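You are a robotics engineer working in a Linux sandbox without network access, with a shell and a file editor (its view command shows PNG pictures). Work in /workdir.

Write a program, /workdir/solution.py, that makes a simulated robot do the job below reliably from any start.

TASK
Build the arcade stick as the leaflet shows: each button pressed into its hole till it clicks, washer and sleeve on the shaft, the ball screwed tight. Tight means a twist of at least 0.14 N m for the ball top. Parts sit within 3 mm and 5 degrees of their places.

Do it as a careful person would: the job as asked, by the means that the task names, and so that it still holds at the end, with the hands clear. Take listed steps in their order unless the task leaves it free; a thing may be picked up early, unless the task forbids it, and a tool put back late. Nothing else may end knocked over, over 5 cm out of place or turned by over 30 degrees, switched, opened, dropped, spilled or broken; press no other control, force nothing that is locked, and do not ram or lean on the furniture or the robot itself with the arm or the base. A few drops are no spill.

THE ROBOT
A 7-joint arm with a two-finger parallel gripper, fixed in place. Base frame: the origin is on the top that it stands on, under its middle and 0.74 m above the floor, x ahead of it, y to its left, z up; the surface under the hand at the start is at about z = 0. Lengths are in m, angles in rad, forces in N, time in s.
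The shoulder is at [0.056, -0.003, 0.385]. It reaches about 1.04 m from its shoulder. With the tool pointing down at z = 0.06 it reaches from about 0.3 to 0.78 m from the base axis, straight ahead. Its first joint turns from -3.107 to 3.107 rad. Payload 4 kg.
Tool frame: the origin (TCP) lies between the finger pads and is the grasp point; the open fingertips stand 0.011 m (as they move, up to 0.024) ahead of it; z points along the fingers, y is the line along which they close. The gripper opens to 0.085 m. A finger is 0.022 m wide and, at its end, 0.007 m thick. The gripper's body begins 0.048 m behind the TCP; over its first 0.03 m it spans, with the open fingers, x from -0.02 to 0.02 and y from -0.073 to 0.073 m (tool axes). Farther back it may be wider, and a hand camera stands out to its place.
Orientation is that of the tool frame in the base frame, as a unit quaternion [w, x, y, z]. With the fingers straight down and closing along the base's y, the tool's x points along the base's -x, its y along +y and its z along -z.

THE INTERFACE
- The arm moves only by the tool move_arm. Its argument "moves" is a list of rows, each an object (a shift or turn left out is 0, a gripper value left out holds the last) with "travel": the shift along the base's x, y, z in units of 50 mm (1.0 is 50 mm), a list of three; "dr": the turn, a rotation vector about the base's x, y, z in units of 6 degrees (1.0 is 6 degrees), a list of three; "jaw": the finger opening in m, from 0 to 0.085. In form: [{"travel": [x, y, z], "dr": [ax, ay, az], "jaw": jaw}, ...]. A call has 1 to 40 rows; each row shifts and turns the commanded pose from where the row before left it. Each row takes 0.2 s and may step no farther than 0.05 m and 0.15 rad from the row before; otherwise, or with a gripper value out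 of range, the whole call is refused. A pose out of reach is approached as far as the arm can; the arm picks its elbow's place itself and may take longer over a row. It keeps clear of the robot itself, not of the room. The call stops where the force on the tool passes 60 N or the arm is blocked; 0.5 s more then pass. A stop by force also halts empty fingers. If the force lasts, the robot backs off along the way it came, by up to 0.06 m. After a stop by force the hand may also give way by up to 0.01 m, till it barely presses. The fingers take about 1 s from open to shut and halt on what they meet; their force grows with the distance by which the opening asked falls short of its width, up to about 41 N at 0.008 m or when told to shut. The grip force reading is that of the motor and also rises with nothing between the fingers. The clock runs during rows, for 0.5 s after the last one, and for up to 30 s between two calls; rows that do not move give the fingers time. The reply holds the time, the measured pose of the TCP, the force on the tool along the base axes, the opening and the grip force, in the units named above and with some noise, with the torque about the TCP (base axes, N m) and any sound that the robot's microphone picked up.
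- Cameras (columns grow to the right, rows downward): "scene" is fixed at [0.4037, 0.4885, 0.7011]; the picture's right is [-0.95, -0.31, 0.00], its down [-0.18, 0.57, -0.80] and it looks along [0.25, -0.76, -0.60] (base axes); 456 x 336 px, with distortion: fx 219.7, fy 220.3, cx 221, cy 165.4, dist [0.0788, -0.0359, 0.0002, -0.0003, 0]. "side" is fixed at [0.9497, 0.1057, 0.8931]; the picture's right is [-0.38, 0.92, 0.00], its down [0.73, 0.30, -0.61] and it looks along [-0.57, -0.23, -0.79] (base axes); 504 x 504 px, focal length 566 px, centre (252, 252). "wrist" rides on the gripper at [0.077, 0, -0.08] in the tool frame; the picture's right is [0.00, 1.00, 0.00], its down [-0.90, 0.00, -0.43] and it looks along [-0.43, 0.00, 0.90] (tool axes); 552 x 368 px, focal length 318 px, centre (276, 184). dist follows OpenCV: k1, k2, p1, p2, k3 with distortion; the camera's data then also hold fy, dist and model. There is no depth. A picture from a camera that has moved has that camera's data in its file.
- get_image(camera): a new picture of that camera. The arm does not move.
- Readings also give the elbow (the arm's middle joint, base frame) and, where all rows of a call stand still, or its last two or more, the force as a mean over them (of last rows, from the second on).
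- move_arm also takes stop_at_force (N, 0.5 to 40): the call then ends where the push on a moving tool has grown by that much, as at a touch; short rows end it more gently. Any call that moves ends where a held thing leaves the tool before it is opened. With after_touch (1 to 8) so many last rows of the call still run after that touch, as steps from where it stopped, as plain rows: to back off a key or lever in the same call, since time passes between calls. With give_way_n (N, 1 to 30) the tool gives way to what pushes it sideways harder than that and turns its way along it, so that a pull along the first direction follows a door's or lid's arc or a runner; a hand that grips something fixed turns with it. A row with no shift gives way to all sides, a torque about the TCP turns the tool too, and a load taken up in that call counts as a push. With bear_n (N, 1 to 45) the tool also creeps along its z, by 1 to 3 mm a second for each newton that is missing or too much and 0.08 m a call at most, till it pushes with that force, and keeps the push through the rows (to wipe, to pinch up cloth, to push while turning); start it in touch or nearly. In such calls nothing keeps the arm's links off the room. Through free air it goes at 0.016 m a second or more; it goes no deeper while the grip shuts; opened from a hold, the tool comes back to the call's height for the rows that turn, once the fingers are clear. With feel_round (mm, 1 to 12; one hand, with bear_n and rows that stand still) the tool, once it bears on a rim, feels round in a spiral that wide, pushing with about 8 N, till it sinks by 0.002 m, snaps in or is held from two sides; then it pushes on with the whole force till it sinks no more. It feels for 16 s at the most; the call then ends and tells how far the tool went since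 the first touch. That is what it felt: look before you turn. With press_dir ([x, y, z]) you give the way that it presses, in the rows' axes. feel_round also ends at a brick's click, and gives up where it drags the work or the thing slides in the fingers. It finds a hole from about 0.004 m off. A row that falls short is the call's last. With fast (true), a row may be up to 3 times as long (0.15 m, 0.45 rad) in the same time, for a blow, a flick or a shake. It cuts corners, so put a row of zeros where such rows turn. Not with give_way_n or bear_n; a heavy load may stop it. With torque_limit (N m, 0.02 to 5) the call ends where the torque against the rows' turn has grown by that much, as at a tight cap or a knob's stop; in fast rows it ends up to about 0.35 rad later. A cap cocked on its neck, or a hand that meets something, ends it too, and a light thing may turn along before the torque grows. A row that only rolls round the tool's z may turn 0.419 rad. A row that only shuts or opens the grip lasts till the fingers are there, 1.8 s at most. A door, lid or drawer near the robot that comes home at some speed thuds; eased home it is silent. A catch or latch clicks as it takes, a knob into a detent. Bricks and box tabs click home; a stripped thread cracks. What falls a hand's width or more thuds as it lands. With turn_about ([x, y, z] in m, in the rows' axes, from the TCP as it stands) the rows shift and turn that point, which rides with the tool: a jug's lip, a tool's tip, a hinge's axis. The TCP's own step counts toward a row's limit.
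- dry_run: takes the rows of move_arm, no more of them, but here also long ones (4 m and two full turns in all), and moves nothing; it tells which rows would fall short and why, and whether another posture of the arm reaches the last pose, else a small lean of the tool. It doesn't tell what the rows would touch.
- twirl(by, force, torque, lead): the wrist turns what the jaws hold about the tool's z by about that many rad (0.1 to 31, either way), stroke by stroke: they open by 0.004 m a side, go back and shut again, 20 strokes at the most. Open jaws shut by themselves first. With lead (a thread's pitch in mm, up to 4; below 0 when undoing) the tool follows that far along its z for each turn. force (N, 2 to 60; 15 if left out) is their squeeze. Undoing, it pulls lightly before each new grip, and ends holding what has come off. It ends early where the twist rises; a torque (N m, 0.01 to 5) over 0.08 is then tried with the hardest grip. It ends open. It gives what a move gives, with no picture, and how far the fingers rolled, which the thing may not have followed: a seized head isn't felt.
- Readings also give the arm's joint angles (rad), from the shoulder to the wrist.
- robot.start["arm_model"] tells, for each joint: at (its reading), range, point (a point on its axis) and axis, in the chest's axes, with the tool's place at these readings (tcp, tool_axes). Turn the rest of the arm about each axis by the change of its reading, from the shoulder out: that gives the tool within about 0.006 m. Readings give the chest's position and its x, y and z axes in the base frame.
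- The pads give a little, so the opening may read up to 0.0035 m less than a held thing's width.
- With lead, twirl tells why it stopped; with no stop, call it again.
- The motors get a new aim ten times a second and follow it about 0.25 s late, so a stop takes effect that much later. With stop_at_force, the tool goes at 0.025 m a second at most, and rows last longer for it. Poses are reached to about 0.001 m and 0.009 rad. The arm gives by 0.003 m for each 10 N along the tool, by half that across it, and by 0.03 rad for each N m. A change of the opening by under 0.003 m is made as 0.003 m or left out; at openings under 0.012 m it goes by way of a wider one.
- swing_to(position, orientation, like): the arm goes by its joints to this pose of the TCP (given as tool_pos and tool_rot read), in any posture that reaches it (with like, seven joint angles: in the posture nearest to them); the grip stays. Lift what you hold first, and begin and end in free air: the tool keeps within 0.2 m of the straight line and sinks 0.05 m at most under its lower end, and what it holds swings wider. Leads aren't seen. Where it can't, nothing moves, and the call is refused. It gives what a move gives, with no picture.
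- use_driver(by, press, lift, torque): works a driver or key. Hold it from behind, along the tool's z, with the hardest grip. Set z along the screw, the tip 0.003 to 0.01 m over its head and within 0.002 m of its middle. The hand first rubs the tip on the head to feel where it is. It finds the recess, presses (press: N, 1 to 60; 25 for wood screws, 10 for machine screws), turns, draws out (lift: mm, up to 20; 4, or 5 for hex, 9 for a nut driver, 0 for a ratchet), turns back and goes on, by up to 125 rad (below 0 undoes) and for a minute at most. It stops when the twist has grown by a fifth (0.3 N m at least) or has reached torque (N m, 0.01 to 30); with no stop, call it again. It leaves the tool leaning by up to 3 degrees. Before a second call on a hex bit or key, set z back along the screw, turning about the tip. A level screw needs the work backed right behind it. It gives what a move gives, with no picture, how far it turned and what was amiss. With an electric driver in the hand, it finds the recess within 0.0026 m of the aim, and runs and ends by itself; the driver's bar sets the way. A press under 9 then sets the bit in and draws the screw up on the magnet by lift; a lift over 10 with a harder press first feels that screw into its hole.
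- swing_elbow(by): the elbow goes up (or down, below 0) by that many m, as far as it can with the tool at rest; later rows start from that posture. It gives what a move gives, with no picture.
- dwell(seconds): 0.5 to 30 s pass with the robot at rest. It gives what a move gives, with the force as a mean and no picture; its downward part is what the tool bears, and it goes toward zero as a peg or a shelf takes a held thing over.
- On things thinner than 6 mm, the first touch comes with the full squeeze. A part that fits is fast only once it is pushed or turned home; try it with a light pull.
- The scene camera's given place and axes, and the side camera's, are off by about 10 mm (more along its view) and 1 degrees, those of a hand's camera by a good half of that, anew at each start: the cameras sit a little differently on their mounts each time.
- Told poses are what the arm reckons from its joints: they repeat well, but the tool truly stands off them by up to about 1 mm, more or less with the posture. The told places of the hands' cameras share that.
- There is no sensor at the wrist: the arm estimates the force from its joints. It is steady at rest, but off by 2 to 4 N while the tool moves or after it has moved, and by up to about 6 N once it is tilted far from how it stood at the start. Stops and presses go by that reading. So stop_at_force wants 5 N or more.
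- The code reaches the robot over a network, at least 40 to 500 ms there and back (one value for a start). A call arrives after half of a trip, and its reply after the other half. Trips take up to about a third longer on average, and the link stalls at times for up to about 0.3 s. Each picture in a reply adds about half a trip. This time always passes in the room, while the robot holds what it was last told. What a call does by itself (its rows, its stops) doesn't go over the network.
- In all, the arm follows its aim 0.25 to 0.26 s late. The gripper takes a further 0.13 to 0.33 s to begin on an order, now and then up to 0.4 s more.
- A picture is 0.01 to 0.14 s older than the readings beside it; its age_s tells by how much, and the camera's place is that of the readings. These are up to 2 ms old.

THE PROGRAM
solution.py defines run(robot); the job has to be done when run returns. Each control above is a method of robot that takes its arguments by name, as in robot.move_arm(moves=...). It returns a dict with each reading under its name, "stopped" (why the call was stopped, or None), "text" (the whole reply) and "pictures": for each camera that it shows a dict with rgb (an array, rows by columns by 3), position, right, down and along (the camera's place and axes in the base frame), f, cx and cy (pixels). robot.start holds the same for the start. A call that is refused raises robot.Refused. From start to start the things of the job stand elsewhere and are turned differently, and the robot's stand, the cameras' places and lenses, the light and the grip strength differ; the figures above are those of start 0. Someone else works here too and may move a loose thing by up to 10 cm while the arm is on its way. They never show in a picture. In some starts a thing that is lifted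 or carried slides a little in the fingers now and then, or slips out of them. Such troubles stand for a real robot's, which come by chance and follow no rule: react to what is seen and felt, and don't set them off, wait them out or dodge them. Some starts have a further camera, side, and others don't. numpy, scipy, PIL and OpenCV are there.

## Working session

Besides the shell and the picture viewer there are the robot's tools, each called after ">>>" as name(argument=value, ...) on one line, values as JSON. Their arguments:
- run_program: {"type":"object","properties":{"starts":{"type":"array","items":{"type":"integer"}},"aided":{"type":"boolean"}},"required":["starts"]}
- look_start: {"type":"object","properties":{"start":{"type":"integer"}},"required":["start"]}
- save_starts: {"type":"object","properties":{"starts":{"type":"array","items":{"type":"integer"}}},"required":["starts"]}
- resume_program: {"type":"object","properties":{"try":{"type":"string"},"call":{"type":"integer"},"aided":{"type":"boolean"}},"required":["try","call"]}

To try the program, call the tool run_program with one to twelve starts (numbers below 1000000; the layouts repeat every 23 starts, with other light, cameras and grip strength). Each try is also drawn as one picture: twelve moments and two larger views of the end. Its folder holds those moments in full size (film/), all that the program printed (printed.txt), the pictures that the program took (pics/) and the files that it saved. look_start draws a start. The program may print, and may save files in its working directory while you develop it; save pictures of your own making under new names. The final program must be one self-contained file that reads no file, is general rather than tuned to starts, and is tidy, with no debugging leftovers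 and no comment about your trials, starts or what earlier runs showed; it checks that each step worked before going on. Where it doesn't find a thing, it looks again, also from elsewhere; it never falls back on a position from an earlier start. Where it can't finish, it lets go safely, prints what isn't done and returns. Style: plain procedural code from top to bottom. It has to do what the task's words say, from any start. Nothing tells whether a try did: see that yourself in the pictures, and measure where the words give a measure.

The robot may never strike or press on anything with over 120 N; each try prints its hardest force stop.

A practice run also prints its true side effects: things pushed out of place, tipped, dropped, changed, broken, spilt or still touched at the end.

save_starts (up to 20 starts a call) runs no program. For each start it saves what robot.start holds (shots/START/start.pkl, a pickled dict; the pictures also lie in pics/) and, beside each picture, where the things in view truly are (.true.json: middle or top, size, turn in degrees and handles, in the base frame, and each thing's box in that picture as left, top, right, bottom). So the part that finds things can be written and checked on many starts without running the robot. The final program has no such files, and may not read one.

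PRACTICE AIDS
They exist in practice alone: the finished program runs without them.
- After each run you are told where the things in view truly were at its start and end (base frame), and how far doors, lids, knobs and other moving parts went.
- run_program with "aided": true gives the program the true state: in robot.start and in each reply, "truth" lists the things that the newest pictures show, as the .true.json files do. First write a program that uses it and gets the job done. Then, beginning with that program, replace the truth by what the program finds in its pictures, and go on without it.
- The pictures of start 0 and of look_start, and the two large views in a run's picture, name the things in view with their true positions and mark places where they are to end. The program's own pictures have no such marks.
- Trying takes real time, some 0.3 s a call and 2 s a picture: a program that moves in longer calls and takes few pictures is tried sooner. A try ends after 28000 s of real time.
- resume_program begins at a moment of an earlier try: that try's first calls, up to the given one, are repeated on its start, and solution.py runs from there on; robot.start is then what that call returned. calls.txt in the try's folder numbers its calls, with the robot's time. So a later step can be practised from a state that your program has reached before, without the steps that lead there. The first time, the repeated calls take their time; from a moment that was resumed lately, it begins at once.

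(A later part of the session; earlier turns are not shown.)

```bash
cd /workdir && cat src/60_space.py src/70_search.py
```

```text
# ---------------------------------------------------------------- free space

def carve(job, view):
    """Marks as free all space through which the view shows the table or a known thing."""
    table = view.table.copy()
    ring = heading(np.arange(12) * np.pi / 6)
    for part in job.parts:
        rim = part.centre + ring * (0.042 if part.kind == "washer" else RADIUS[part.kind] + 0.004)
        fill_hull(table, project(view, np.vstack([rim * [1, 1, 0], rim + UP * 0.014])), 1)
    with_case = table.copy()
    corners = (CASE_HALF + 0.005) * np.array([[1, 1], [1, -1], [-1, 1], [-1, -1]])
    fill_hull(with_case, project(view, np.vstack([on_case(job.case, corners, z) for z in (0, PANEL_Z)])), 1)
    masks = [cv2.erode(cv2.dilate(mask, square(3)), square(5)) & view.clear
             for mask in (table, with_case)]
    lens = np.array([[view.f, 0, view.centre[0]], [0, view.f, view.centre[1]], [0, 0, 1]])
    for layer, z in zip(job.free, LEVELS[LEVELS < view.eye[2] - 0.03]):
        cells = np.array([[0, MAP_STEP, 0], [MAP_STEP, 0, 0], job.cells[0, 0] + UP * z - view.eye]).T
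        seen = cv2.warpPerspective(masks[int(z > PANEL_Z)], lens @ view.axes.T @ cells, layer.shape,
                                   flags=cv2.INTER_NEAREST | cv2.WARP_INVERSE_MAP)
        layer |= seen & (job.cells @ view.axes[:, 2] > (view.eye - UP * z) @ view.axes[:, 2])
    job.room = None


def case_cells(job, margin):
    local = (job.cells[..., :2] - job.case[:2]) @ turn(UP * job.case[2])[:2, :2]
    return np.uint8((np.abs(local) < CASE_HALF + margin).all(-1))


def room(job):
    """For each layer and cell, the level distance to whatever unknown thing may stand on the table."""
    if job.room is None:
        job.free[0] |= case_cells(job, 0.012)
        standing, layers = 1 - job.free[0], []
        for free in job.free:
            standing = cv2.dilate(standing, square(3)) & (1 - free)
            outside, inside = (np.minimum(cv2.distanceTransform(mask, cv2.DIST_L2, 5), 200)
                               for mask in (1 - standing, standing))
            layers.append((outside - inside) * MAP_STEP)
        job.room = np.stack(layers, -1)
    return job.room


def gap(level, above):
    """The distance to an upright solid from how far a point is beside it and above it."""
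    return np.hypot(np.maximum(level, 0), np.maximum(above, 0)) + np.minimum(np.maximum(level, above), 0)


def unknown_gaps(job, points):
    index = np.int32(np.round((points[..., :2] - job.cells[0, 0, :2]) / MAP_STEP)).clip(0, len(job.cells) - 1)
    level = room(job)[index[..., 0], index[..., 1]]
    return gap(level, np.float32(points[..., 2:] - LEVELS - 0.005)).min(-1)


def solids(job, skip):
    """The known things as rows of x, y, yaw, two half sizes, a rounding radius and the top."""
    rows = [[*job.case[:3], *CASE_HALF, 0, PANEL_Z],
            [*on_case(job.case, SHAFT)[:2], 0, 0, 0, 0.0045, SHAFT_TOP_Z]] + STAND
    for i in job.filled:
        for radius, _, top in SHAPES["small" if i == 0 else "button"][1:]:
            rows.append([*on_case(job.case, HOLE_XY[i])[:2], 0, 0, 0, radius, SEATED_FOOT_Z + top + 0.0015])
    for part in job.parts:
        if part is not skip:
            radius = RADIUS[part.kind] + 0.007 * (1 - abs(part.axis[2]))
            rows.append([*part.centre[:2], 0, 0, 0, radius, top_of(part)])
    if job.rest is not None:
        rows.append([*job.rest, 0.03, 0.024, 0, 0.003])
        for side in (-0.01, 0.01):
            rows.append([*on_case(job.rest, [side, 0])[:2], job.rest[2], 0.002, 0.024, 0, WASHER_REST_Z])
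    return np.array(rows)


def top_of(part):
    if part.kind == "ball":
        return part.centre[2] + RADIUS["ball"]
    return part.centre[2] + max((z - MIDDLE[part.kind]) * part.axis[2] + radius * np.hypot(*part.axis[:2])
                                for radius, *ends in SHAPES[part.kind] for z in ends)


def known_gaps(job, points, radii, skip=None):
    """For each set of balls, its distance to the table and to each known thing."""
    gaps = [points[..., 2] - radii]
    for x, y, yaw, half_x, half_y, radius, top in solids(job, skip):
        local = np.abs((points[..., :2] - [x, y]) @ turn(UP * yaw)[:2, :2]) - [half_x, half_y]
        gaps.append(gap(gap(local[..., 0], local[..., 1]) - radius, points[..., 2] - top) - radii)
    return np.stack([one.min(-1) for one in gaps], -1)


def finger_points(positions, frames, openings):
    """Points on the fingers at each of several tool poses."""
    points = []
    for opening in openings:
        profile = finger_profile(opening)[::-1]
        for back in (0, 0.004, 0.01, 0.018, 0.028, 0.038, 0.048):
            z, inner, outer, half = (np.interp(fingertip(opening) - back, profile[:, 0], c) for c in profile.T)
            points += [[x, side * y, z] for x in np.linspace(-half, half, 3 if back else 7)
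                       for y in (inner, outer) for side in (-1, 1)]
    return positions[:, None] + np.array(points) @ frames.transpose(0, 2, 1)


def arm_balls(positions, frames, postures):
    """Centres and radii of balls that cover the hand and the forearm at each of several poses."""
    hand = positions[:, None] + HAND_BALLS[:, :3] @ frames.transpose(0, 2, 1)
    tilt = postures[:, 1:2]
    elbows = SHOULDER + UPPER_ARM * (np.sin(tilt) * heading(postures[:, 0]) + np.cos(tilt) * UP)
    forearm = np.linspace(positions - HAND * frames[:, :, 2], elbows, 7, axis=1)
    return np.hstack([hand, forearm]), np.append(HAND_BALLS[:, 3], [0.06] * 7)


def path_is_clear(job, start, end):
    """Whether the arm, and what it holds, keeps as clear between two postures as at them."""
    if job.free is None or start is None:
        return False
    postures = np.linspace(start, end, 25)
    positions, frames = (np.array(rows) for rows in zip(*map(pose_at, postures)))
    centres, radii = arm_balls(positions, frames, postures)
    opening = job.reading["gripper_width"]
    tips = finger_points(positions, frames, [opening])
    centres, radii = np.hstack([centres, tips]), np.append(radii, np.zeros(tips.shape[1]))
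    if job.held:
        centres = np.hstack([centres, (positions + frames @ job.held.centre)[:, None]])
        radii = np.append(radii, 0.024)
    gaps = np.column_stack([known_gaps(job, centres, radii), (unknown_gaps(job, centres) - radii).min(1)])
    return (gaps.min(0) >= np.clip(gaps[[0, -1]].min(0) - 0.003, 0.012, 0.03)).all()


def rank_poses(job, options, openings, skip=None):
    """Sorts (position, axes, cost) options, the reachable and roomy ones first."""
    options = [(*option, posture(*option[:2])) for option in options]
    options = [option for option in options if option[3] is not None]
    if not options:
        return []
    positions, frames, costs, postures = (np.array(rows) for rows in zip(*options))
    tips = finger_points(positions, frames, openings)
    centres, radii = arm_balls(positions, frames, postures)
    finger_gaps, arm_gaps = known_gaps(job, tips, 0.0, skip), known_gaps(job, centres, radii, skip)
    doubts = np.column_stack([unknown_gaps(job, tips[:, ::3]).min(1) + 0.008,
                              (unknown_gaps(job, centres) - radii).min(1)])
    possible = (finger_gaps.min(1) > 0.0002) & (arm_gaps.min(1) > 0.002) & (doubts.min(1) > -0.004)
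    costs = (costs + 2 * np.exp(-finger_gaps.clip(0) / 0.003).sum(1)
             + 2 * np.exp(-arm_gaps.clip(0) / 0.01).sum(1)
             + (3 * np.exp(-doubts.clip(0) / 0.012) - 200 * doubts.clip(None, 0)).sum(1)
             + 0.04 * postures[:, 6] ** 2 + 2 * (0.5 - postures[:, 3]).clip(0)
             + 0.3 * np.abs(postures[:, 4]) + 2 * (postures[:, 5] - 1.75).clip(0))
    for position, axes in job.failed:
        costs += 1.5 * (flat_distance(positions, position) < 0.03) * (np.abs(frames - axes).max((1, 2)) < 0.45)
    return [SimpleNamespace(position=positions[i], axes=frames[i], joints=postures[i], doubt=doubts[i].min())
            for i in np.argsort(costs) if possible[i]]


# ---------------------------------------------------------------- looking round

def overlook(job, target, roam=0.28):
    """A view of a place on the table from high up and within roam of the case, or None."""
    middle = on_case(job.case, [0, 0], 0)
    away = np.append(target[:2], 0) - middle
    eye = middle + unit(away) * min(np.linalg.norm(away), roam) + UP * 0.5
    way = bearing(eye)
    for lean in np.arange(-0.1, 1.0, 0.05):
        axes = tool_axes(way, lean)
        position = raised(eye - axes @ CAMERA_AT, axes, CRUISE_Z)
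        ahead = (middle + away - position - axes @ CAMERA_AT) @ heading(way)
        if lean - CAMERA_TILT + 0.1 > np.arctan2(ahead, 0.5):
            break
    return look(job) if travel(job, position, axes) else None


def views_round(job, radius, count):
    """Views of places on a circle round the case."""
    middle = on_case(job.case, [0, 0], 0)
    ways = heading(bearing(middle) + np.arange(count) * 2 * np.pi / count)
    views = [overlook(job, middle + radius * way) for way in ways]
    return [view for view in views if view is not None]


def sweep_for_case(job):
    """Looks over the table in a fan of directions until the case shows."""
    first = bearing(job.aim if job.case is None else job.case)
    for lean in (0.55, 0.15, 0.9):
        for offset in (0, 0.7, -0.7, 1.4, -1.4, 2.1):
            way = first - np.copysign(1, first) * offset
            axes = tool_axes(way, lean)
            position = raised(SHOULDER * [1, 1, 0] + 0.36 * heading(way), axes, 0.4)
            case = find_case(job, look(job)) if abs(way) < 1.9 and travel(job, position, axes) else None
            if case is not None:
                job.case = case
                return True
    return False


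def get_bearings(job):
    """Finds the case, calibrates the camera on its panel, and takes stock of the table."""
    for _ in range(4):
        if job.case is None and not sweep_for_case(job):
            return False
        above = on_case(job.case, [0, 0], 0.22)
        views = []
        for roll in (-1.9, 0, 1.9):
            axes = tool_axes(bearing(above) + roll)
            above = raised(above, axes, 0)
            if swing(job, posture(above, axes)) if views else travel(job, above, axes):
                views.append(look(job))
        views += views_round(job, 0.3, 7)
        sightings = [(view, find_case(job, view)) for view in views]
        sightings = [sighting for sighting in sightings if sighting[1] is not None]
        if len(sightings) >= 3 and calibrate(job, sightings):
            for view in views:
                mount_camera(view, job.mount)
            white_balance(job, views)
            for view in views:
                read_colours(job, view)
            take_stock(job, views)
            return True
        job.case = sightings[-1][1] if sightings else None
    return False


def take_stock(job, views):
    """Lists the loose parts and maps the free space anew."""
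    job.parts = spot_parts(job, views)
    job.cells = ground_grid(job.case, MAP_HALF, MAP_STEP)
    job.free = np.zeros((len(LEVELS),) + job.cells.shape[:2], np.uint8)
    for view in views:
        carve(job, view)


def search(job, radius=0.3):
    """Looks the whole table over again."""
    set_jaw(job, 0.085)
    view = overlook(job, job.case)
    if (view is not None and track_case(job, view)) or sweep_for_case(job):
        take_stock(job, [look(job)] + views_round(job, radius, 7))


def take_note(job, view):
    """Brings the case, the list of parts and the map up to date with one more view."""
    track_case(job, view)
    fresh = spot_parts(job, [view])
    kept = []
    for part in job.parts:
        pixels = project(view, part.centre + 0.7 * RADIUS[part.kind] * heading(np.arange(8) * np.pi / 4))
        ground = view.tint["white"] if floor_under(job, part.centre) else view.table
        bare = sample(ground, pixels) * (1 - sample(view.tint[part.colour], pixels)) * in_view(view, pixels)
        again = [new for new in fresh
                 if new.colour == part.colour and flat_distance(new.centre, part.centre) < 0.025]
        if again and flat_distance(again[0].centre, part.centre) > 0.005 and again[0].score > 0.6:
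            kept.append(again[0])
        elif again or bare.mean() < 0.7:
            kept.append(part)
    job.parts = kept + [new for new in fresh if new.score > 0.55
                        and all(flat_distance(new.centre, part.centre) > 0.025 for part in kept)]
    carve(job, view)
```

```bash
cd /workdir && cat src/80_handle.py src/90_build.py
```

```text
# ---------------------------------------------------------------- picking up and putting down

def skew(axis):
    """How far the hand must lean to set upright a part that has this axis in the tool frame."""
    return np.arctan2(axis[0], -axis[2])


def first_reachable(job, poses, height):
    """Travels to height over the first of these poses that the arm can get down to."""
    for pose in poses[:12]:
        if travel(job, raised(pose.position, pose.axes, pose.position[2] + height), pose.axes):
            return pose
    return None


def grasps(job, part):
    """The tool poses from which a part can be gripped by its sides, the best first."""
    width = 2 * RADIUS[part.kind]
    if abs(part.axis[2]) > 0.98:
        yaws = bearing(part.centre) + np.arange(36) * np.pi / 18
    else:
        yaws = np.arctan2(part.axis[1], part.axis[0]) + np.array([0, np.pi])
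    headroom = part.centre[2] - floor_under(job, part.centre) - 0.001
    options = []
    for lean in np.arange(-8, 12) / 10:
        back = 0.005 * np.sin(lean)
        dip = GRIP_DEPTH[part.kind] * np.cos(lean) + (0.011 - abs(back)) * abs(np.sin(lean))
        grip = np.array([-back, 0, fingertip(width) - GRIP_DEPTH[part.kind]])
        for yaw in yaws:
            axes = tool_axes(yaw, lean)
            askew = skew(held_axis(part, axes))
            tilt = abs(parking_tilt(askew))
            if tilt > 1.65 or (tilt > 0.5 and part.axis[2] > -0.5):
                continue
            options.append((part.centre - axes @ grip + UP * max(dip - headroom, 0), axes,
                            1.5 * abs(askew) + (abs(askew) > EASY_SKEW[part.kind]) + 0.6 * lean ** 2))
    return rank_poses(job, options, [width, width + 0.012], part)


def safe_grasps(job, part):
    """Grasps that keep to space seen to be free, with more looks from above if there are none."""
    outward = unit((part.centre - on_case(job.case, [0, 0])) * [1, 1, 0])
    for angle, offset in ((0, 0.0), (0, 0.1), (1.8, 0.12), (-1.8, 0.12)):
        poses = grasps(job, part)
        if poses and poses[0].doubt > 0.008:
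            return poses
        view = overlook(job, part.centre + offset * turn(UP * angle) @ outward, 0.36)
        if view is not None:
            carve(job, view)
            shown = [other for other in spot_parts(job, [view]) if other.colour == part.colour]
            if offset == 0 and not any(flat_distance(other.centre, part.centre) < 0.02 for other in shown):
                return []
    return grasps(job, part)


def replace_part(job, old, new):
    job.parts = [part for part in job.parts if part is not old] + ([new] if new else [])


def nearest_part(job, colour, place, reach):
    near = [part for part in job.parts if part.colour == colour and flat_distance(part.centre, place) < reach]
    return min(near, key=lambda part: flat_distance(part.centre, place), default=None)


def look_closely(job, part):
    """Looks at a part from where the hand is; gives it as it now lies, or None if it isn't there."""
    view = look(job)
    take_note(job, view)
    listed = nearest_part(job, part.colour, part.centre, 0.025)
    if listed is None:
        return None
    seen = examine(job, [view], listed)
    print("seen", seen.colour, seen.kind, seen.centre.round(4), seen.axis.round(2), round(seen.score, 2))  #D
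    replace_part(job, listed, seen if seen.score > 0.62 else None)
    if seen.kind == "washer" and 0.01 < seen.centre[2] < 0.02 and seen.score > 0.62:
        rest = find_rest([view], seen)
        print("rest", rest)  #D
        job.rest = job.rest if rest is None else rest
    return seen if seen.score > 0.62 else None


def pick_up(job, part, kind):
    """Grips a listed part if it proves to be of this kind; True if it is then in the hand."""
    set_jaw(job, 0.085)
    poses = safe_grasps(job, part)
    for _ in range(3):
        pose = first_reachable(job, poses, 0.085)
        if pose is None:
            replace_part(job, part, None)
            return False
        print("grasp", pose.joints.round(2), "lean", round(skew(UP @ pose.axes), 2), "doubt", round(pose.doubt, 3))  #D
        part = look_closely(job, part)
        if part is None or part.kind != kind:
            return False
        poses = grasps(job, part)
        same = [other for other in poses[:8] if np.abs(other.axes - pose.axes).max() < 0.1]
        if same:
            break
    else:
        return False
    axes, grip = same[0].axes, part.centre - same[0].position
    slide(job, same[0].position + UP * 0.04, axes)
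    seen = look_closely(job, part)
    if seen is None or seen.kind != kind or np.linalg.norm(seen.centre - part.centre) > 0.006:
        return False
    width = 2 * RADIUS[kind]
    goal = job.aim + seen.centre - grip - tool_pose(job)[0]
    slide(job, goal + UP * 0.035, jaw=width + 0.012, rest=3)
    lower(job, job.aim[2] - goal[2], 9)
    if job.aim[2] < goal[2] + 0.003:
        set_jaw(job, 0)
        position, axes = tool_pose(job)
        job.held = new_part(kind, seen.colour, (seen.centre - position) @ axes * [1, 0, 1], held_axis(seen, axes))
        if still_held(job):
            replace_part(job, seen, None)
        else:
            set_jaw(job, width + 0.012)
    if not job.held:
        job.failed.append((goal, job.aim_axes))
    slide(job, goal + UP * 0.05, pace=0.015)
    return still_held(job)


def still_held(job):
    """Whether the fingers still have the part between them."""
    if job.held and not -0.004 < job.reading["gripper_width"] - 2 * RADIUS[job.held.kind] < 0.002:
        print("LOST", job.held.kind, job.reading["gripper_width"])  #D
        job.held, job.stale = None, True
    return job.held is not None


def held_part(job):
    """The part in the hand, in the base frame."""
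    position, axes = tool_pose(job)
    return new_part(job.held.kind, job.held.colour, position + axes @ job.held.centre, axes @ job.held.axis)


def check_hold(job, view):
    """Measures how the part sits in the fingers and hides it from the rest of the view.

    False if it has slid since it was last measured.
    """
    position, axes = tool_pose(job)
    expected = held_part(job)
    steady = fit_part([view], expected, axes.T[:2] * [[0.0015], [0.001]])
    free = fit_part([view], steady, axes.T * [[0.004], [0.0005], [0.004]],
                    [0.15 * np.cross(axes[:, 1], expected.axis)])
    print("hold", (job.held.centre * 1000).round(1), *[(((p.centre - position) @ axes * 1000).round(1).tolist(), round(float(skew(p.axis @ axes)), 2), round(float(p.score), 2)) for p in (steady, free)])  #D
    shifted = steady.score > 0.6 and abs((steady.centre - expected.centre) @ axes[:, 0]) > 0.003
    apart = np.linalg.norm(free.centre - expected.centre) > 0.006 or free.axis @ expected.axis < np.cos(0.14)
    slid = shifted or (apart and free.score > max(0.7, steady.score + 0.12))
    part = free if slid else steady if steady.score > 0.6 else expected
    job.held.centre = (part.centre - position) @ axes
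    if part.kind != "ball":
        job.held.axis = part.axis @ axes
    edge = outline(part.kind, part.centre[None], part.axis[None], view.eye)[0][0]
    fill_hull(view.clear, project(view, part.centre + 1.1 * (edge - part.centre)), 0)
    return not slid


def placings(job, spots, axis_lean=0.0):
    """Tool poses that put the held part's centre on one of these (place, cost) spots."""
    width = 2 * RADIUS[job.held.kind]
    options = []
    for yaw in bearing(spots[0][0]) + np.arange(36) * np.pi / 18:
        axes = tool_axes(yaw, skew(job.held.axis) - axis_lean)
        options += [(place - axes @ job.held.centre, axes, cost) for place, cost in spots]
    return rank_poses(job, options, [width, width + 0.006])


def let_go(job):
    set_jaw(job, 2 * RADIUS[job.held.kind] + 0.006)
    job.held = None
    slide(job, job.aim + UP * 0.04, pace=0.015)


def free_spots(job):
    """Roomy places on the table beside the case, within easy reach."""
    points = job.cells[::6, ::6].reshape(-1, 1, 3)
    points = points[(flat_distance(points[:, 0], job.case) < 0.3)
                    & (np.abs(flat_distance(points[:, 0], SHOULDER) - 0.52) < 0.16)]
    gaps = np.minimum(known_gaps(job, points, 0.0)[:, 1:].min(1), unknown_gaps(job, points)[:, 0])
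    costs = 30 * (0.07 - gaps).clip(0) + 8 * known_gaps(job, points, 0.0)[:, 1]
    costs += flat_distance(points[:, 0], job.aim)
    spots = []
    for i in np.argsort(costs):
        if len(spots) < 6 and gaps[i] > 0.03 and all(flat_distance(points[i, 0], s[0]) > 0.05 for s in spots):
            spots.append((points[i, 0], costs[i]))
    return spots


def set_down(job):
    """Puts the held part on the table: upright, or on its side if it can't be turned that far."""
    kind, tilt = job.held.kind, parking_tilt(skew(job.held.axis))
    axes = tool_axes(0.0, skew(job.held.axis) - tilt)
    tips = finger_points(-(axes @ job.held.centre)[None], axes[None], [2 * RADIUS[kind]])
    height = max(MIDDLE[kind] if abs(tilt) < 0.5 else RADIUS[kind], -tips[..., 2].min())
    spots = [(place + UP * (height + 0.003), cost) for place, cost in free_spots(job)]
    if not spots or first_reachable(job, placings(job, spots, tilt), 0.04) is None or not still_held(job):
        return False
    check_hold(job, look(job))
    if lower(job, held_part(job).centre[2] - height - 0.006, 9):
        lower(job, 0.009, 6, pace=0.001)
    if still_held(job):
        job.parts.append(held_part(job))
        job.parts[-1].score = 2.0
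        let_go(job)
    return True


def fetch(job, kind, colour):
    """Gets such a part into the hand, nearly upright; False if that can't be done."""
    radii = [0.3, 0.45, 0.18, 0.6]
    for _ in range(12):
        if job.held and abs(skew(job.held.axis)) <= EASY_SKEW[kind]:
            return True
        if job.held and not set_down(job) and job.held:
            return False
        if job.stale:
            job.stale = False
            search(job)
        alike = [part for part in job.parts if part.colour == colour]
        found = [part for part in alike if part.kind == kind]
        found = found or [part for part in alike
                          if not part.examined and (part.kind == "sleeve") == (kind == "sleeve")]
        if found:
            pick_up(job, max(found, key=lambda part: part.score), kind)
        elif radii:
            search(job, radii.pop(0))
        else:
            break
    return False


def held_axis(part, axes):
    """A part's axis in the tool frame; the washer and the sleeve are alike either way up."""
    axis = unit(part.axis @ axes * [1, 0, 1])
    return -axis if part.kind in BORE and axis[2] > 0 else axis


def parking_tilt(askew):
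    """How a part gripped at this skew is put down: upright (0) if it can be, else on its side."""
    if LOW_LEANS[0] - 0.15 <= askew <= LOW_LEANS[1] + 0.15:
        return askew - np.clip(askew, *LOW_LEANS)
    return askew - np.clip(askew - np.copysign(1.45, askew), *LOW_LEANS)


# ---------------------------------------------------------------- building

def foot_of(part):
    return part.centre - MIDDLE[part.kind] * part.axis


def line_up(job, place, entry_z, depths):
    """Brings the held part's foot just over a place on the case.

    Gives the height to which the foot can be taken from there, or None.
    """
    for attempt in range(5):
        if not still_held(job):
            return None
        middle = MIDDLE[job.held.kind]
        spots = [(on_case(job.case, place, entry_z - depth + middle), 200 * (depths[0] - depth)) for depth in depths]
        pose = first_reachable(job, placings(job, spots), 0.12 - entry_z + depths[0] + 0.05 * attempt)
        if pose is None or not still_held(job):
            return None
        end_z = (pose.position + pose.axes @ job.held.centre)[2] - middle
        for gap_left in (0.01, 0.003):
            view = look(job)
            if not check_hold(job, view):
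                print("NOTE slid")  #D
                return None
            if not track_case(job, view) or flat_distance(on_case(job.case, place), spots[0][0]) > 0.01:
                print("case lost or moved", job.case.round(4))  #D
                break
            position, axes = tool_pose(job)
            right = np.cross(axes @ job.held.axis, UP)
            right = turn(right if np.linalg.norm(right) > 0.05 else np.zeros(3))
            foot = position + right @ axes @ foot_of(job.held)
            shift = on_case(job.case, place, entry_z + gap_left) - foot
            print("case", job.case.round(4), "shift", (shift * 1000).round(1))  #D
            slide(job, job.aim + shift, right @ job.aim_axes, pace=0.015)
            if not still_held(job):
                return None
        else:
            return end_z
    return None


def push_in(job, entry_z, end_z):
    """Takes the held part's foot down past entry_z to end_z; False if it catches on the way.

    Parts that go over the shaft feel their way on; a button would tip in the fingers.
    """
    for feels_left in (2, 1, 0) if entry_z > PANEL_Z else (0,):
        lower(job, foot_of(held_part(job))[2] - end_z, 7, pace=0.0012)
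        if not still_held(job):
            return False
        z = foot_of(held_part(job))[2]
        print("pushed to", round(z, 4), "of", round(end_z, 4), job.reading["contact_force"])  #D
        if z < end_z + min(0.4 * (entry_z - end_z), 0.006):
            return True
        print("NOTE caught", job.held.kind, round(z, 4))  #D
        if feels_left:
            job.reading = job.robot.move_arm(moves=[{}] * 3, bear_n=8, feel_round=5, press_dir=[0, 0, -1])
            job.aim, job.aim_axes = tool_pose(job)
    return False


def put_on_case(job, kind, colour, place, entry_z, depths):
    """Fetches a part and takes it into its place on the case, where it stays in the hand.

    A part that has slid in the fingers or won't go in is put down and gripped afresh.
    """
    for _ in range(7):
        if not fetch(job, kind, colour):
            return False
        end_z = line_up(job, place, entry_z, depths)
        if end_z is not None and push_in(job, entry_z, end_z):
            return True
        rise_to(job, 0.16)
        if still_held(job):
            set_down(job)
    return False


def touch_height(job, place, top_z, force):
    """Presses on a place of the case with shut fingers; gives the height at which they stop."""
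    tip = fingertip(0)
    above = on_case(job.case, place, top_z + tip + 0.025)
    axes = tool_axes(np.arctan2(job.aim_axes[1, 0], job.aim_axes[0, 0]))
    slide(job, np.append(above[:2], max(above[2], job.aim[2])), axes)
    set_jaw(job, 0)
    if lower(job, job.aim[2] - top_z - tip - 0.012, 8):
        lower(job, 0.014 + force / 2400, force, pace=0.001)
    return tool_pose(job)[0][2] - tip


def fit_button(job, index):
    """Sets a button into its hole and presses it till it clicks."""
    place, top_z = HOLE_XY[index], SEATED_FOOT_Z + BUTTON_HEIGHT
    if not put_on_case(job, "small" if index == 0 else "button", HOLES[index][0], place, PANEL_Z,
                       (0.012, 0.008, 0.004)):
        return None
    let_go(job)
    for force in (22, 36):
        proud = touch_height(job, place, top_z, force) - top_z
        clicked = "snap" in job.reading["text"] or "click" in job.reading["text"]
        print("pressed", index, round(proud, 4), clicked)  #D
        slide(job, job.aim + UP * 0.03, pace=0.015)
        if abs(proud) < 0.0025 and (clicked or force > 30):
            job.filled.add(index)
            return True
    return False


def shows_on_shaft(job, kind, colour, foot_z):
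    """Whether a look from above shows such a part on the shaft at this height."""
    rise_to(job, 0.135)
    set_jaw(job, 0.085)
    view = look(job)
    track_case(job, view)
    wanted = new_part(kind, colour, on_case(job.case, SHAFT, foot_z + MIDDLE[kind]))
    seen = fit_part([view], wanted, 0.001 * np.eye(3)[:2])
    print("on shaft", kind, round(seen.score, 2), ((seen.centre - wanted.centre) * 1000).round(1))  #D
    return seen.score > 0.55 and flat_distance(seen.centre, wanted.centre) < 0.003


def slip_on_shaft(job, kind, colour, foot_z, drop):
    """Takes the washer or the sleeve down the shaft and lets it go drop m over its seat."""
    depths = SHAFT_TOP_Z - foot_z - drop - np.array([0, 0.004, 0.008, 0.012])
    if not put_on_case(job, kind, colour, SHAFT, SHAFT_TOP_Z, depths):
        return None
    let_go(job)
    return shows_on_shaft(job, kind, colour, foot_z)


def screw_on_ball(job):
    """Sets the ball on the stud and turns it until it is tight."""
    if not put_on_case(job, "ball", "red", SHAFT, SHAFT_TOP_Z, (0.005,)):
        return None
    job.held = None
    for _ in range(4):
        job.reading = job.robot.twirl(by=15, force=20, torque=BALL_TORQUE, lead=1.0)
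        job.aim, job.aim_axes = tool_pose(job)
        print("twirl", job.reading["stopped"], job.aim.round(4))  #D
        if job.reading["stopped"]:
            break
    tight = "torque asked for" in (job.reading["stopped"] or "")
    rise_to(job, 0.17)
    top_z = SHAFT_SHOULDER_Z + SHAPES["ball"][0][2]
    proud = touch_height(job, SHAFT, top_z, 6) - top_z
    print("ball proud", round(proud, 4))  #D
    rise_to(job, 0.17)
    return tight and abs(proud) < 0.0025


def run(robot):
    job = SimpleNamespace(robot=robot, reading=robot.start, mount=np.zeros(6), gain=np.ones(3), case=None,
                          filled=set(), parts=[], rest=None, free=None, room=None, held=None, stale=False,
                          failed=[])
    job.aim, job.aim_axes = tool_pose(job)
    steps = [(f"{hole[0]} button {i + 1}", fit_button, (i,)) for i, hole in enumerate(HOLES)]
    steps += [("washer", slip_on_shaft, ("washer", "black", PANEL_Z, 0.006)),
              ("sleeve", slip_on_shaft, ("sleeve", "red", PANEL_Z + 0.003, 0.0)),
              ("ball", screw_on_ball, ())]
    if get_bearings(job):
        failures = 0
        while steps and failures < 4:
            _, step, arguments = steps[0]
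            print("STEP", steps[0][0], job.reading["time"])  #D
            outcome = step(job, *arguments)
            if outcome is None:
                break
            if outcome:
                steps, failures = steps[1:], 0
            else:
                job.stale, failures = True, failures + 1
    if job.held:
        set_down(job)
    rise_to(job, 0.25)
    print("Not done: " + ", ".join(step[0] for step in steps) if steps else "The arcade stick is built.")
```

```bash
cd /workdir && cat dev/mk.sh dev/wrap.py dev/ed.py dev/s.py dev/p.py dev/tools.py; ls runs | tail -20
```

```text
#!/bin/sh
# mk.sh dev : with the recorder and the #D lines ; mk.sh : the clean program
cd /workdir
if [ "$1" = dev ]; then cat src/*.py dev/wrap.py > solution.py; else cat src/*.py | grep -v '#D$' > solution.py; fi
python -m py_compile solution.py && wc -l solution.py


_run = run
def run(robot):
    import pickle, sys, io, traceback
    log = []; lines = []
    def slim(r):
        r = dict(r); r['pictures'] = {c: {k: (cv2.imencode('.png', v)[1] if k == 'rgb' else v) for k, v in p.items()} for c, p in r.get('pictures', {}).items() if c == 'wrist'}
        return r
    last = {}
    class Rec:
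        Refused = robot.Refused
        start = {k: v for k, v in robot.start.items() if k != 'truth'}
        def __getattr__(self, name):
            def call(**kw):
                who = '<'.join(f.name for f in traceback.extract_stack()[-2:-6:-1])
                try:
                    r = getattr(robot, name)(**kw)
                except robot.Refused as e:
                    log.append((name, kw, {'refused': str(e)}, who)); raise
                log.append((name, kw, slim(r), who))
                return {k: v for k, v in r.items() if k != 'truth'}
            return call
    log.append(('start', {}, slim(robot.start), ''))
    real = print
    def say(*a): log.append(('print', {}, {'said': ' '.join(map(str, a))}, '')); lines.append(' '.join(map(str, a)))
    globals()['print'] = say
    try:
        _run(Rec())
    finally:
        pickle.dump(log, open('log.pkl', 'wb'))
        real('\n'.join(lines[-1:]))
def sub(f,*pairs):
    f='/workdir/src/'+f+'.py'; s=open(f).read()
    for a,b in zip(pairs[::2],pairs[1::2]):
        assert a in s,(f,a); s=s.replace(a,b)
    open(f,'w').write(s)
def redef(f,text):
    """replace (or append) top-level functions by name"""
    import re
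    f='/workdir/src/'+f+'.py'; s=open(f).read()
    for chunk in re.split(r'\n\n\n(?=def )',text.strip('\n')):
        name=re.match(r'def (\w+)',chunk).group(1)
        m=re.search(r'^def '+name+r'\(.*?(?=\n\n\n|\n*\Z)',s,re.S|re.M)
        s=s[:m.start()]+chunk+s[m.end():] if m else s.rstrip('\n')+'\n\n\n'+chunk+'\n'
    open(f,'w').write(s)
# summary of runs: outcome, disturbances by truth
import sys,pickle,glob,numpy as np
from scipy.spatial.transform import Rotation as Ro
np.set_printoptions(precision=1,suppress=True,linewidth=200)
for d in sorted(glob.glob(f'/workdir/runs/{sys.argv[1]}*'),key=lambda d:int(d.split('start')[1].split('_')[0])):
    log=pickle.load(open(d+'/log.pkl','rb')); P=[l[2]['said'] for l in log if l[0]=='print']
    print('==',d.split('/')[-1],'calls',len(log)-len(P),'pics',sum(l[0]=='get_image' for l in log),'feel',sum('feel_round' in l[1] for l in log),'grasps',sum(p.startswith('grasp') for p in P),'refused',sum('refused' in l[2] for l in log),'reach',sum('out of reach' in l[2].get('text','') for l in log),P[-1][:40] if P else '')
    ref=None
    for i,(n,kw,r,who) in enumerate(log):
        if n=='print' and r['said'].startswith(('LOST','case lost','NOTE')): print('  ',i,r['said'])
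        if 'heard' in r.get('text','') and 'snap' not in r['text']: print('  ',i,[l for l in r['text'].split('\n') if 'heard' in l],who)
        if 'tool_pos' in r and r.get('truth'):
            pos=np.array(r['tool_pos']); q=r['tool_rot']; R=Ro.from_quat(list(q[1:])+[q[0]]).as_matrix(); w=r['gripper_width']
            t=min([t for t in r['truth'] if 'size' in t and t['size'][0]<.05] or r['truth'],key=lambda t:np.linalg.norm(t['centre']-pos-R[:,2]*.02)); loc=(t['centre']-pos)@R*1000
            if who.startswith('set_jaw<pick_up') and kw['moves'][0]['jaw']==0: ref=loc; ax=R[2]; t0=t['tilt']; dt0=0; T0=r['time']; continue
            if 'let_go' in who or n=='twirl' or w<0.005:
                if ref is not None and w<0.005: print('   out',i,'after %.1fs'%(r['time']-T0),pos*100)
                ref=None
            if ref is not None and np.linalg.norm(loc)<60:
                dt=t['tilt']-np.degrees(np.arccos(min(R[2]@ax,1))) if t0<3 else 0
                if np.linalg.norm(loc-ref)>3 or abs(dt-dt0)>3: print('   slid',i,who[:22],t['name'][:14],'after %.1fs'%(r['time']-T0),loc-ref,'tilt %.0f'%dt); ref=loc; dt0=dt
import sys,pickle
for run in sys.argv[1].split(','):
    log=pickle.load(open(f'/workdir/runs/{run}/log.pkl','rb'))
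    a,b=(int(sys.argv[2]),int(sys.argv[3])) if len(sys.argv)>3 else (0,10**9)
    for i,(n,kw,r,who) in enumerate(log):
        if not a<=i<=b: continue
        if n=='print': print(i,r['said'])
        elif 'refused' in r: print(i,n,'REFUSED',r['refused'][:100],who)
        else:
            ex=[l for l in r.get('text','').split('\n') if l.split(':')[0] not in('time','tool_pos','tool_rot','contact_force','torque','gripper_width','grasp_force','joint angles','elbow','chest position','chest axes',"joints allow a turn about the tool's z of") and 'mean' not in l and 'stops so far' not in l] if n not in('get_image','start') else []
            if len(sys.argv)>4 or ex: print(i,n,who.split('<')[:3],r.get('tool_pos'),r.get('contact_force'),r.get('gripper_width'),[e[:110] for e in ex])
import sys,json,time,glob,pickle,os
sys.path.insert(0,'/workdir')
exec(''.join(open(f).read() for f in sorted(glob.glob('/workdir/src/*.py'))))
np.set_printoptions(precision=4,suppress=True,linewidth=160)
def loadlog(run):
    log=pickle.load(open(f'/workdir/runs/{run}/log.pkl','rb'))
    for _,_,r,_ in log:
        for p in r.get('pictures',{}).values(): p['rgb']=cv2.imdecode(p['rgb'],1)
    return log
def views(log,mount=np.zeros(6)):
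    out=[]
    for i,(n,kw,r,who) in enumerate(log):
        if 'tool_pos' in r: reading=r
        if n=='get_image':
            job=SimpleNamespace(robot=SimpleNamespace(get_image=lambda camera:r),mount=mount,filled=set(),reading=reading,gain=np.ones(3))
            v=look(job); v.i=i; v.job=job; v.truth=r.get('truth'); v.raw=r['pictures']['wrist']['rgb']; v.who=who; out.append(v)
    return out
def tile(ims,cols,name='a',k=1):
    ims=[np.uint8(np.clip(i,0,255)) for i in ims]
    ims=[cv2.resize(i if i.ndim==3 else np.dstack([i]*3),None,fx=k,fy=k,interpolation=cv2.INTER_AREA if k<1 else cv2.INTER_CUBIC) for i in ims]
    while len(ims)%cols: ims.append(ims[0]*0)
    cv2.imwrite(f'/workdir/view/{name}.png',np.vstack([np.hstack(ims[i:i+cols]) for i in range(0,len(ims),cols)])[:,:,::-1])
M0=np.array([-.0041,.0028,-.004,.0017,-.0041,.002])
def oldview(path,width=0.085,mount=M0):
    r=pickle.load(open('/workdir/runs/'+path+'.pkl','rb')); p=r['pictures']['wrist']
    C=np.array([p['right'],p['down'],p['along']]).T
    T=np.array([[0,1,0],[-.903,0,-.43],[-.43,0,.903]]).T
    R=Rotation.from_matrix(C@T.T); x,y,z,w=R.as_quat()
    reading=dict(tool_pos=np.array(p['position'])-R.apply(CAMERA_AT),tool_rot=[w,x,y,z],gripper_width=width)
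    job=SimpleNamespace(robot=SimpleNamespace(get_image=lambda camera:r),mount=mount,filled=set(),reading=reading,gain=np.ones(3),held=None)
    v=look(job); v.job=job; v.truth=r.get('truth'); v.raw=p['rgb']; return v
MOUNTS={'009_start1':[.0012,-.0021,.0050,.0007,.0002,.0047],'009_start4':[-.0063,.0045,.0071,-.0059,-.0030,-.0023],'009_start14':[-.0028,.0023,.0138,-.0038,-.0038,-.0004],'009_start20':[.0032,-.0001,-.0010,-.0060,-.0105,.0041]}
def true_parts(truth):
    out=[]
    for t in truth or []:
        n=t['name']
        kc={'dust washer':('washer','black'),'shaft sleeve':('sleeve','red'),'ball top':('ball','red'),'small arcade button':('small','white')}.get(n) or (('button',n.split()[0]) if n.endswith('arcade button') else None)
        if kc:
            p=new_part(*kc,np.array([*t['centre'][:2],t['foot_top_z'][0]+MIDDLE[kc[0]]])); p.t=t; out.append(p)
    return out
def true_case(truth):
    for t in truth or []:
        if t['name']=='arcade stick case': return np.array([*t['centre'][:2],np.radians(t['yaw']),PANEL_Z])
def crop(v,part,size=200,span=0.06,draw=True):
    c=project(v,part.centre); k=size/(span*v.f/np.linalg.norm(part.centre-v.eye))
    M=np.array([[k,0,size/2-k*c[0]],[0,k,size/2-k*c[1]]]); im=cv2.warpAffine(v.raw,M,(size,size),flags=cv2.INTER_CUBIC)
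    im=np.uint8(255*(im/255)**0.75)
    if draw:
        P,N,o,i=outline(part.kind,part.centre[None],part.axis[None],v.eye); px=project(v,P[0])*k+M[:,2]
        for p,a,b in zip(px,o[0],i[0]):
            if a>0 or b>0: cv2.circle(im,tuple(np.int32(p*8)),6,(0,255,255) if a>0 else (255,0,255),-1,cv2.LINE_AA,3)
    cv2.putText(im,'%s %.2f'%(part.kind,part.score),(2,12),0,0.45,(255,255,255),1,cv2.LINE_AA)
    return im
def mapimage(job,truth=None):
    R=room(job); H=((R<0)*(LEVELS+0.01)).max(-1)
    im=cv2.applyColorMap(np.uint8(H/0.3*255),cv2.COLORMAP_TURBO)[:,:,::-1].copy(); im[H==0]=255
    px=lambda p:tuple(np.int32((np.array(p[:2])-job.cells[0,0,:2])[::-1]/MAP_STEP).tolist())
    for p in job.parts: cv2.circle(im,px(p.centre),int(RADIUS[p.kind]/MAP_STEP),(0,160,0),1)
    cv2.polylines(im,[np.array([px(c) for c in on_case(job.case,CASE_HALF*np.array([[1,1],[1,-1],[-1,-1],[-1,1]]))])],True,(0,0,0))
    for t in truth or []:
        if 'size' in t and not true_parts([t]) and t['name']!='arcade stick case':
            cv2.polylines(im,[np.array([px(c) for c in on_case(np.array([*t['centre'][:2],np.radians(t['yaw'])]),np.array(t['size'][:2])/2*np.array([[1,1],[1,-1],[-1,-1],[-1,1]]))])],True,(255,0,255))
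    cv2.circle(im,px(SHOULDER),8,(0,0,0),-1)
    return im
def alltruth(V):
    T={}
    for v in V:
        for t in v.truth or []: T[(t['name'],round(t['centre'][0],2),round(t['centre'][1],2))]=t
    return list(T.values())
def report(parts,TP):
    s=''; used=set()
    for p in TP:
        c=[q for q in parts if flat_distance(q.centre,p.centre)<0.015]
        if not c: s+=' MISS(%s %s)'%(p.colour,p.kind); continue
        q=c[0]; used.add(id(q)); s+=' %s%s:%d'%(p.colour[0]+p.kind[:2],'' if (q.kind,q.colour)==(p.kind,p.colour) else '=AS='+q.colour+q.kind,q.score*100)
        if flat_distance(q.centre,p.centre)>0.004: s+='(%dmm)'%(flat_distance(q.centre,p.centre)*1000)
    return s+'  FALSE '+' '.join('%s:%d'%(q.colour[0]+q.kind[:2],q.score*100) for q in parts if id(q) not in used)
def runviews(run):
    log=loadlog(run); c=f'/workdir/dev/cal_{run}.pkl'
    if not os.path.exists(c):
        n=[i for i,l in enumerate(log) if l[0]=='print'][0]
        V=[v for v in views(log[:n]) if 'sweep' not in v.who][-10:]; job=V[0].job
        S=[(v,find_case(job,v)) for v in V]; S=[s for s in S if s[1] is not None]; assert calibrate(job,S)
        for v in V: mount_camera(v,job.mount)
        white_balance(job,V); pickle.dump((job.mount,job.gain),open(c,'wb'))
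    mount,gain=pickle.load(open(c,'rb'))
    def get(i):
        j=i
        while 'tool_pos' not in log[j][2]: j-=1
        r=log[i][2]; job=SimpleNamespace(robot=SimpleNamespace(get_image=lambda camera:r),mount=mount,filled=set(),reading=log[j][2],gain=gain,parts=[],rest=None,held=None)
        v=look(job); v.i=i; v.job=job; v.truth=r.get('truth'); v.raw=r['pictures']['wrist']['rgb']; v.who=log[i][3]
        j=i
        while j>0 and true_case(log[j][2].get('truth')) is None: j-=1
        job.case=true_case(log[j][2].get('truth')); return v
    return log,get
class Halt(Exception): pass
def replay(run,upto):
    """job state of a logged run (with that run's own code) just before log entry upto"""
    log=loadlog(run); src=open(f'/workdir/runs/{run}/solution.py').read(); src=src[:src.index('_run = run')]
    G={'print':lambda *a:None}; exec(src,G); st={'i':0}
    class Ref(Exception): pass
    class R:
        Refused=Ref; start=log[0][2]
        def __getattr__(s,name):
            def call(**kw):
                st['i']+=1
                while log[st['i']][0]=='print': st['i']+=1
                if st['i']>=upto: raise Halt
                n,k,r,w=log[st['i']]; assert n==name,(st,n,name)
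                if 'refused' in r: raise Ref(r['refused'])
                return r
            return call
    try: G['run'](R())
    except Halt:
        tb=sys.exc_info()[2]
        while 'job' not in tb.tb_frame.f_locals: tb=tb.tb_next
        return tb.tb_frame.f_locals['job']
009_start3
009_start4
009_start7
009_start8
009_start9
010_start1
011_start1
012_start1
012_start2
012_start3
013_start0
013_start12
013_start2
013_start3
013_start4
013_start6
014_start14
014_start4
014_start5
014_start7
```

```bash
cd /workdir && python dev/s.py 014; nproc; df -h /workdir | tail -1; du -sh runs
```

```text
== 014_start4 calls 578 pics 134 feel 0 grasps 19 refused 0 reach 0 The arcade stick is built.
   94 NOTE caught button 0.0517
   401 case lost or moved [ 0.6206  0.2613 -2.3544  0.0551]
   410 case lost or moved [ 0.6208  0.2612 -2.3551  0.0546]
   419 case lost or moved [ 0.6212  0.2613 -2.3563  0.0545]
   428 case lost or moved [ 0.6212  0.2613 -2.3563  0.0542]
   437 case lost or moved [ 0.6214  0.2612 -2.3559  0.0542]
   467 case lost or moved [ 0.6207  0.2613 -2.3546  0.0554]
   476 case lost or moved [ 0.621   0.2613 -2.3563  0.0546]
   485 case lost or moved [ 0.6213  0.2613 -2.3559  0.0544]
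   494 case lost or moved [ 0.6214  0.2613 -2.3556  0.0543]
   503 case lost or moved [ 0.6213  0.2611 -2.3553  0.0542]
   533 case lost or moved [ 0.6208  0.2614 -2.3547  0.0552]
   542 case lost or moved [ 0.6209  0.2613 -2.3553  0.0548]
   551 case lost or moved [ 0.6209  0.2614 -2.3557  0.0544]
   560 case lost or moved [ 0.6216  0.2611 -2.3561  0.0541]
   573 NOTE caught button 0.0515
   603 case lost or moved [ 0.6209  0.2612 -2.3551  0.0552]
   612 case lost or moved [ 0.6211  0.2613 -2.356   0.0545]
   621 case lost or moved [ 0.6209  0.2612 -2.3556  0.0547]
   630 case lost or moved [ 0.6214  0.2613 -2.3561  0.054 ]
   639 case lost or moved [ 0.6213  0.2613 -2.3558  0.0542]
   669 case lost or moved [ 0.6207  0.2616 -2.3548  0.0551]
   678 case lost or moved [ 0.6208  0.2613 -2.3552  0.0549]
   687 case lost or moved [ 0.6211  0.2612 -2.3564  0.0543]
   807 case lost or moved [ 0.6204  0.2607 -2.3559  0.0553]
== 014_start5 calls 403 pics 80 feel 1 grasps 19 refused 0 reach 0 The arcade stick is built.
   156 NOTE slid
   slid 328 slide<line_up<put_on_c yellow arcade  after 9.4s [ 0.2 -0.1  3.1] tilt -0
   360 NOTE slid
   440 case lost or moved [ 0.4225 -0.2543  3.1416  0.0549]
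   487 NOTE caught sleeve 0.0839
== 014_start7 calls 438 pics 88 feel 0 grasps 19 refused 0 reach 0 The arcade stick is built.
   60 NOTE caught small 0.0526
   132 NOTE caught button 0.053
== 014_start14 calls 444 pics 104 feel 0 grasps 21 refused 1 reach 0 The arcade stick is built.
   55 NOTE caught small 0.0536
2
/dev/vda        252G  3.2G   79G   4% /
924M	runs
```

```bash
cd /workdir && python dev/p.py 014_start4 70 130 | cut -c1-220; echo; python dev/p.py 014_start4 380 440 | cut -c1-220
```

```text
72 grasp [0.13 1.11 0.   1.37 0.12 1.05 0.19] lean -0.4 doubt 0.017
74 seen red button [0.5094 0.0268 0.02  ] [0. 0. 1.] 0.85
77 seen red button [0.5091 0.0269 0.02  ] [0. 0. 1.] 0.84
85 hold [ 1.6 -0.  17.5] ([1.0, -0.8, 17.5], -0.3, 0.68) ([-0.4, -0.9, 19.3], -0.34, 0.75)
86 case [ 0.6211  0.2611 -2.3544  0.056 ] shift [  1.2   0.1 -58.3]
89 hold [ 1.  -0.8 17.5] ([1.0, -0.8, 17.5], -0.3, 0.67) ([1.2, -0.7, 18.7], -0.2, 0.73)
90 case [ 0.6211  0.2612 -2.3557  0.0566] shift [ 0.   0.9 -6. ]
92 move_arm ['slide', 'lower', 'push_in'] [0.6388, 0.2709, 0.0887] [0.3, -0.8, -0.4] 0.0328 ['stopped in row 10: the force on the tool changed by as much as was asked; the commanded pose now lies on the r']
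93 pushed to 0.0517 of 0.048 [0.3, -0.8, -0.4]
94 NOTE caught button 0.0517
100 hold [ 1.  -0.8 17.5] ([0.3, 0.4, 17.5], -0.3, 0.9) ([-0.3, 0.4, 18.5], -0.29, 0.93)
102 move_arm ['slide', 'lower', 'set_down'] [0.3794, 0.2338, 0.0379] [0.8, -0.4, 0.3] 0.0328 ['stopped in row 9: the force on the tool changed by as much as was asked; the commanded pose now lies on the ro']
107 grasp [ 0.63  0.87  0.    2.05 -0.    0.22  0.  ] lean 0.0 doubt 0.098
109 seen red button [0.377  0.2316 0.02  ] [0. 0. 1.] 0.84
112 seen red button [0.3767 0.231  0.02  ] [0. 0. 1.] 0.82
121 hold [-0.4  0.  17.5] ([-1.0, 0.2, 17.5], -0.0, 0.55) ([-2.3, 0.4, 19.3], 0.0, 0.6)
122 case [ 0.6212  0.2608 -2.3556  0.0553] shift [  0.5  -0.1 -54. ]
125 hold [-0.4  0.  17.5] ([-0.3, -0.8, 17.5], -0.0, 0.59) ([-1.3, -0.4, 19.1], 0.1, 0.61)
126 case [ 0.6212  0.2611 -2.3554  0.0569] shift [-0.1  0.2 -6.9]
129 pushed to 0.0443 of 0.044 [1.7, -0.3, -0.2]

380 STEP red button 9 524.0
383 grasp [ 0.36  0.9   0.    1.95 -0.    0.3   0.52] lean 0.0 doubt 0.096
385 seen red button [0.4547 0.1472 0.02  ] [0. 0. 1.] 0.85
388 seen red button [0.455 0.147 0.02 ] [0. 0. 1.] 0.81
396 hold [ 0.1  0.  17.9] ([0.4, 1.0, 17.9], -0.0, 0.65) ([-2.4, 0.9, 21.1], -0.0, 0.81)
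397 case [ 0.6206  0.2613 -2.3544  0.0551] shift [  0.    0.6 -57.6]
400 hold [ 0.4  1.  17.9] ([0.6, 0.7, 17.9], -0.0, 0.8) ([-0.4, 0.6, 18.1], -0.07, 0.84)
401 case lost or moved [ 0.6206  0.2613 -2.3544  0.0551]
405 hold [ 0.6  0.7 17.9] ([-0.1, 1.1, 17.9], -0.0, 0.62) ([-2.2, 0.8, 20.9], -0.02, 0.74)
406 case [ 0.6208  0.2612 -2.3551  0.0546] shift [ 7.000e-01 -1.000e-01 -1.084e+02]
409 hold [-0.1  1.1 17.9] ([0.8, 1.4, 17.9], -0.0, 0.75) ([-0.2, 1.1, 18.2], -0.07, 0.79)
410 case lost or moved [ 0.6208  0.2612 -2.3551  0.0546]
414 hold [ 0.8  1.4 17.9] ([-0.0, 0.8, 17.9], -0.0, 0.63) ([-1.6, 0.6, 20.1], -0.02, 0.72)
415 case [ 0.6212  0.2613 -2.3563  0.0545] shift [   1.2   -0.2 -158.2]
418 hold [-0.   0.8 17.9] ([0.2, 0.9, 17.9], -0.0, 0.77) ([-0.5, 0.9, 17.8], -0.07, 0.82)
419 case lost or moved [ 0.6212  0.2613 -2.3563  0.0545]
423 hold [ 0.2  0.9 17.9] ([0.2, 0.6, 17.9], -0.0, 0.64) ([-1.3, 0.4, 19.9], -0.01, 0.71)
424 case [ 0.6212  0.2613 -2.3563  0.0542] shift [   0.6   -0.4 -207.7]
427 hold [ 0.2  0.6 17.9] ([0.5, 0.8, 17.9], -0.0, 0.8) ([-0.3, 0.9, 17.8], -0.07, 0.84)
428 case lost or moved [ 0.6212  0.2613 -2.3563  0.0542]
432 hold [ 0.5  0.8 17.9] ([0.1, 0.8, 17.9], -0.0, 0.66) ([-1.3, 0.6, 19.9], -0.01, 0.72)
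433 case [ 0.6214  0.2612 -2.3559  0.0542] shift [   0.7   -0.5 -258.2]
436 hold [ 0.1  0.8 17.9] ([1.1, 0.8, 17.9], -0.0, 0.79) ([0.2, 0.9, 17.9], -0.08, 0.84)
437 case lost or moved [ 0.6214  0.2612 -2.3559  0.0542]
```

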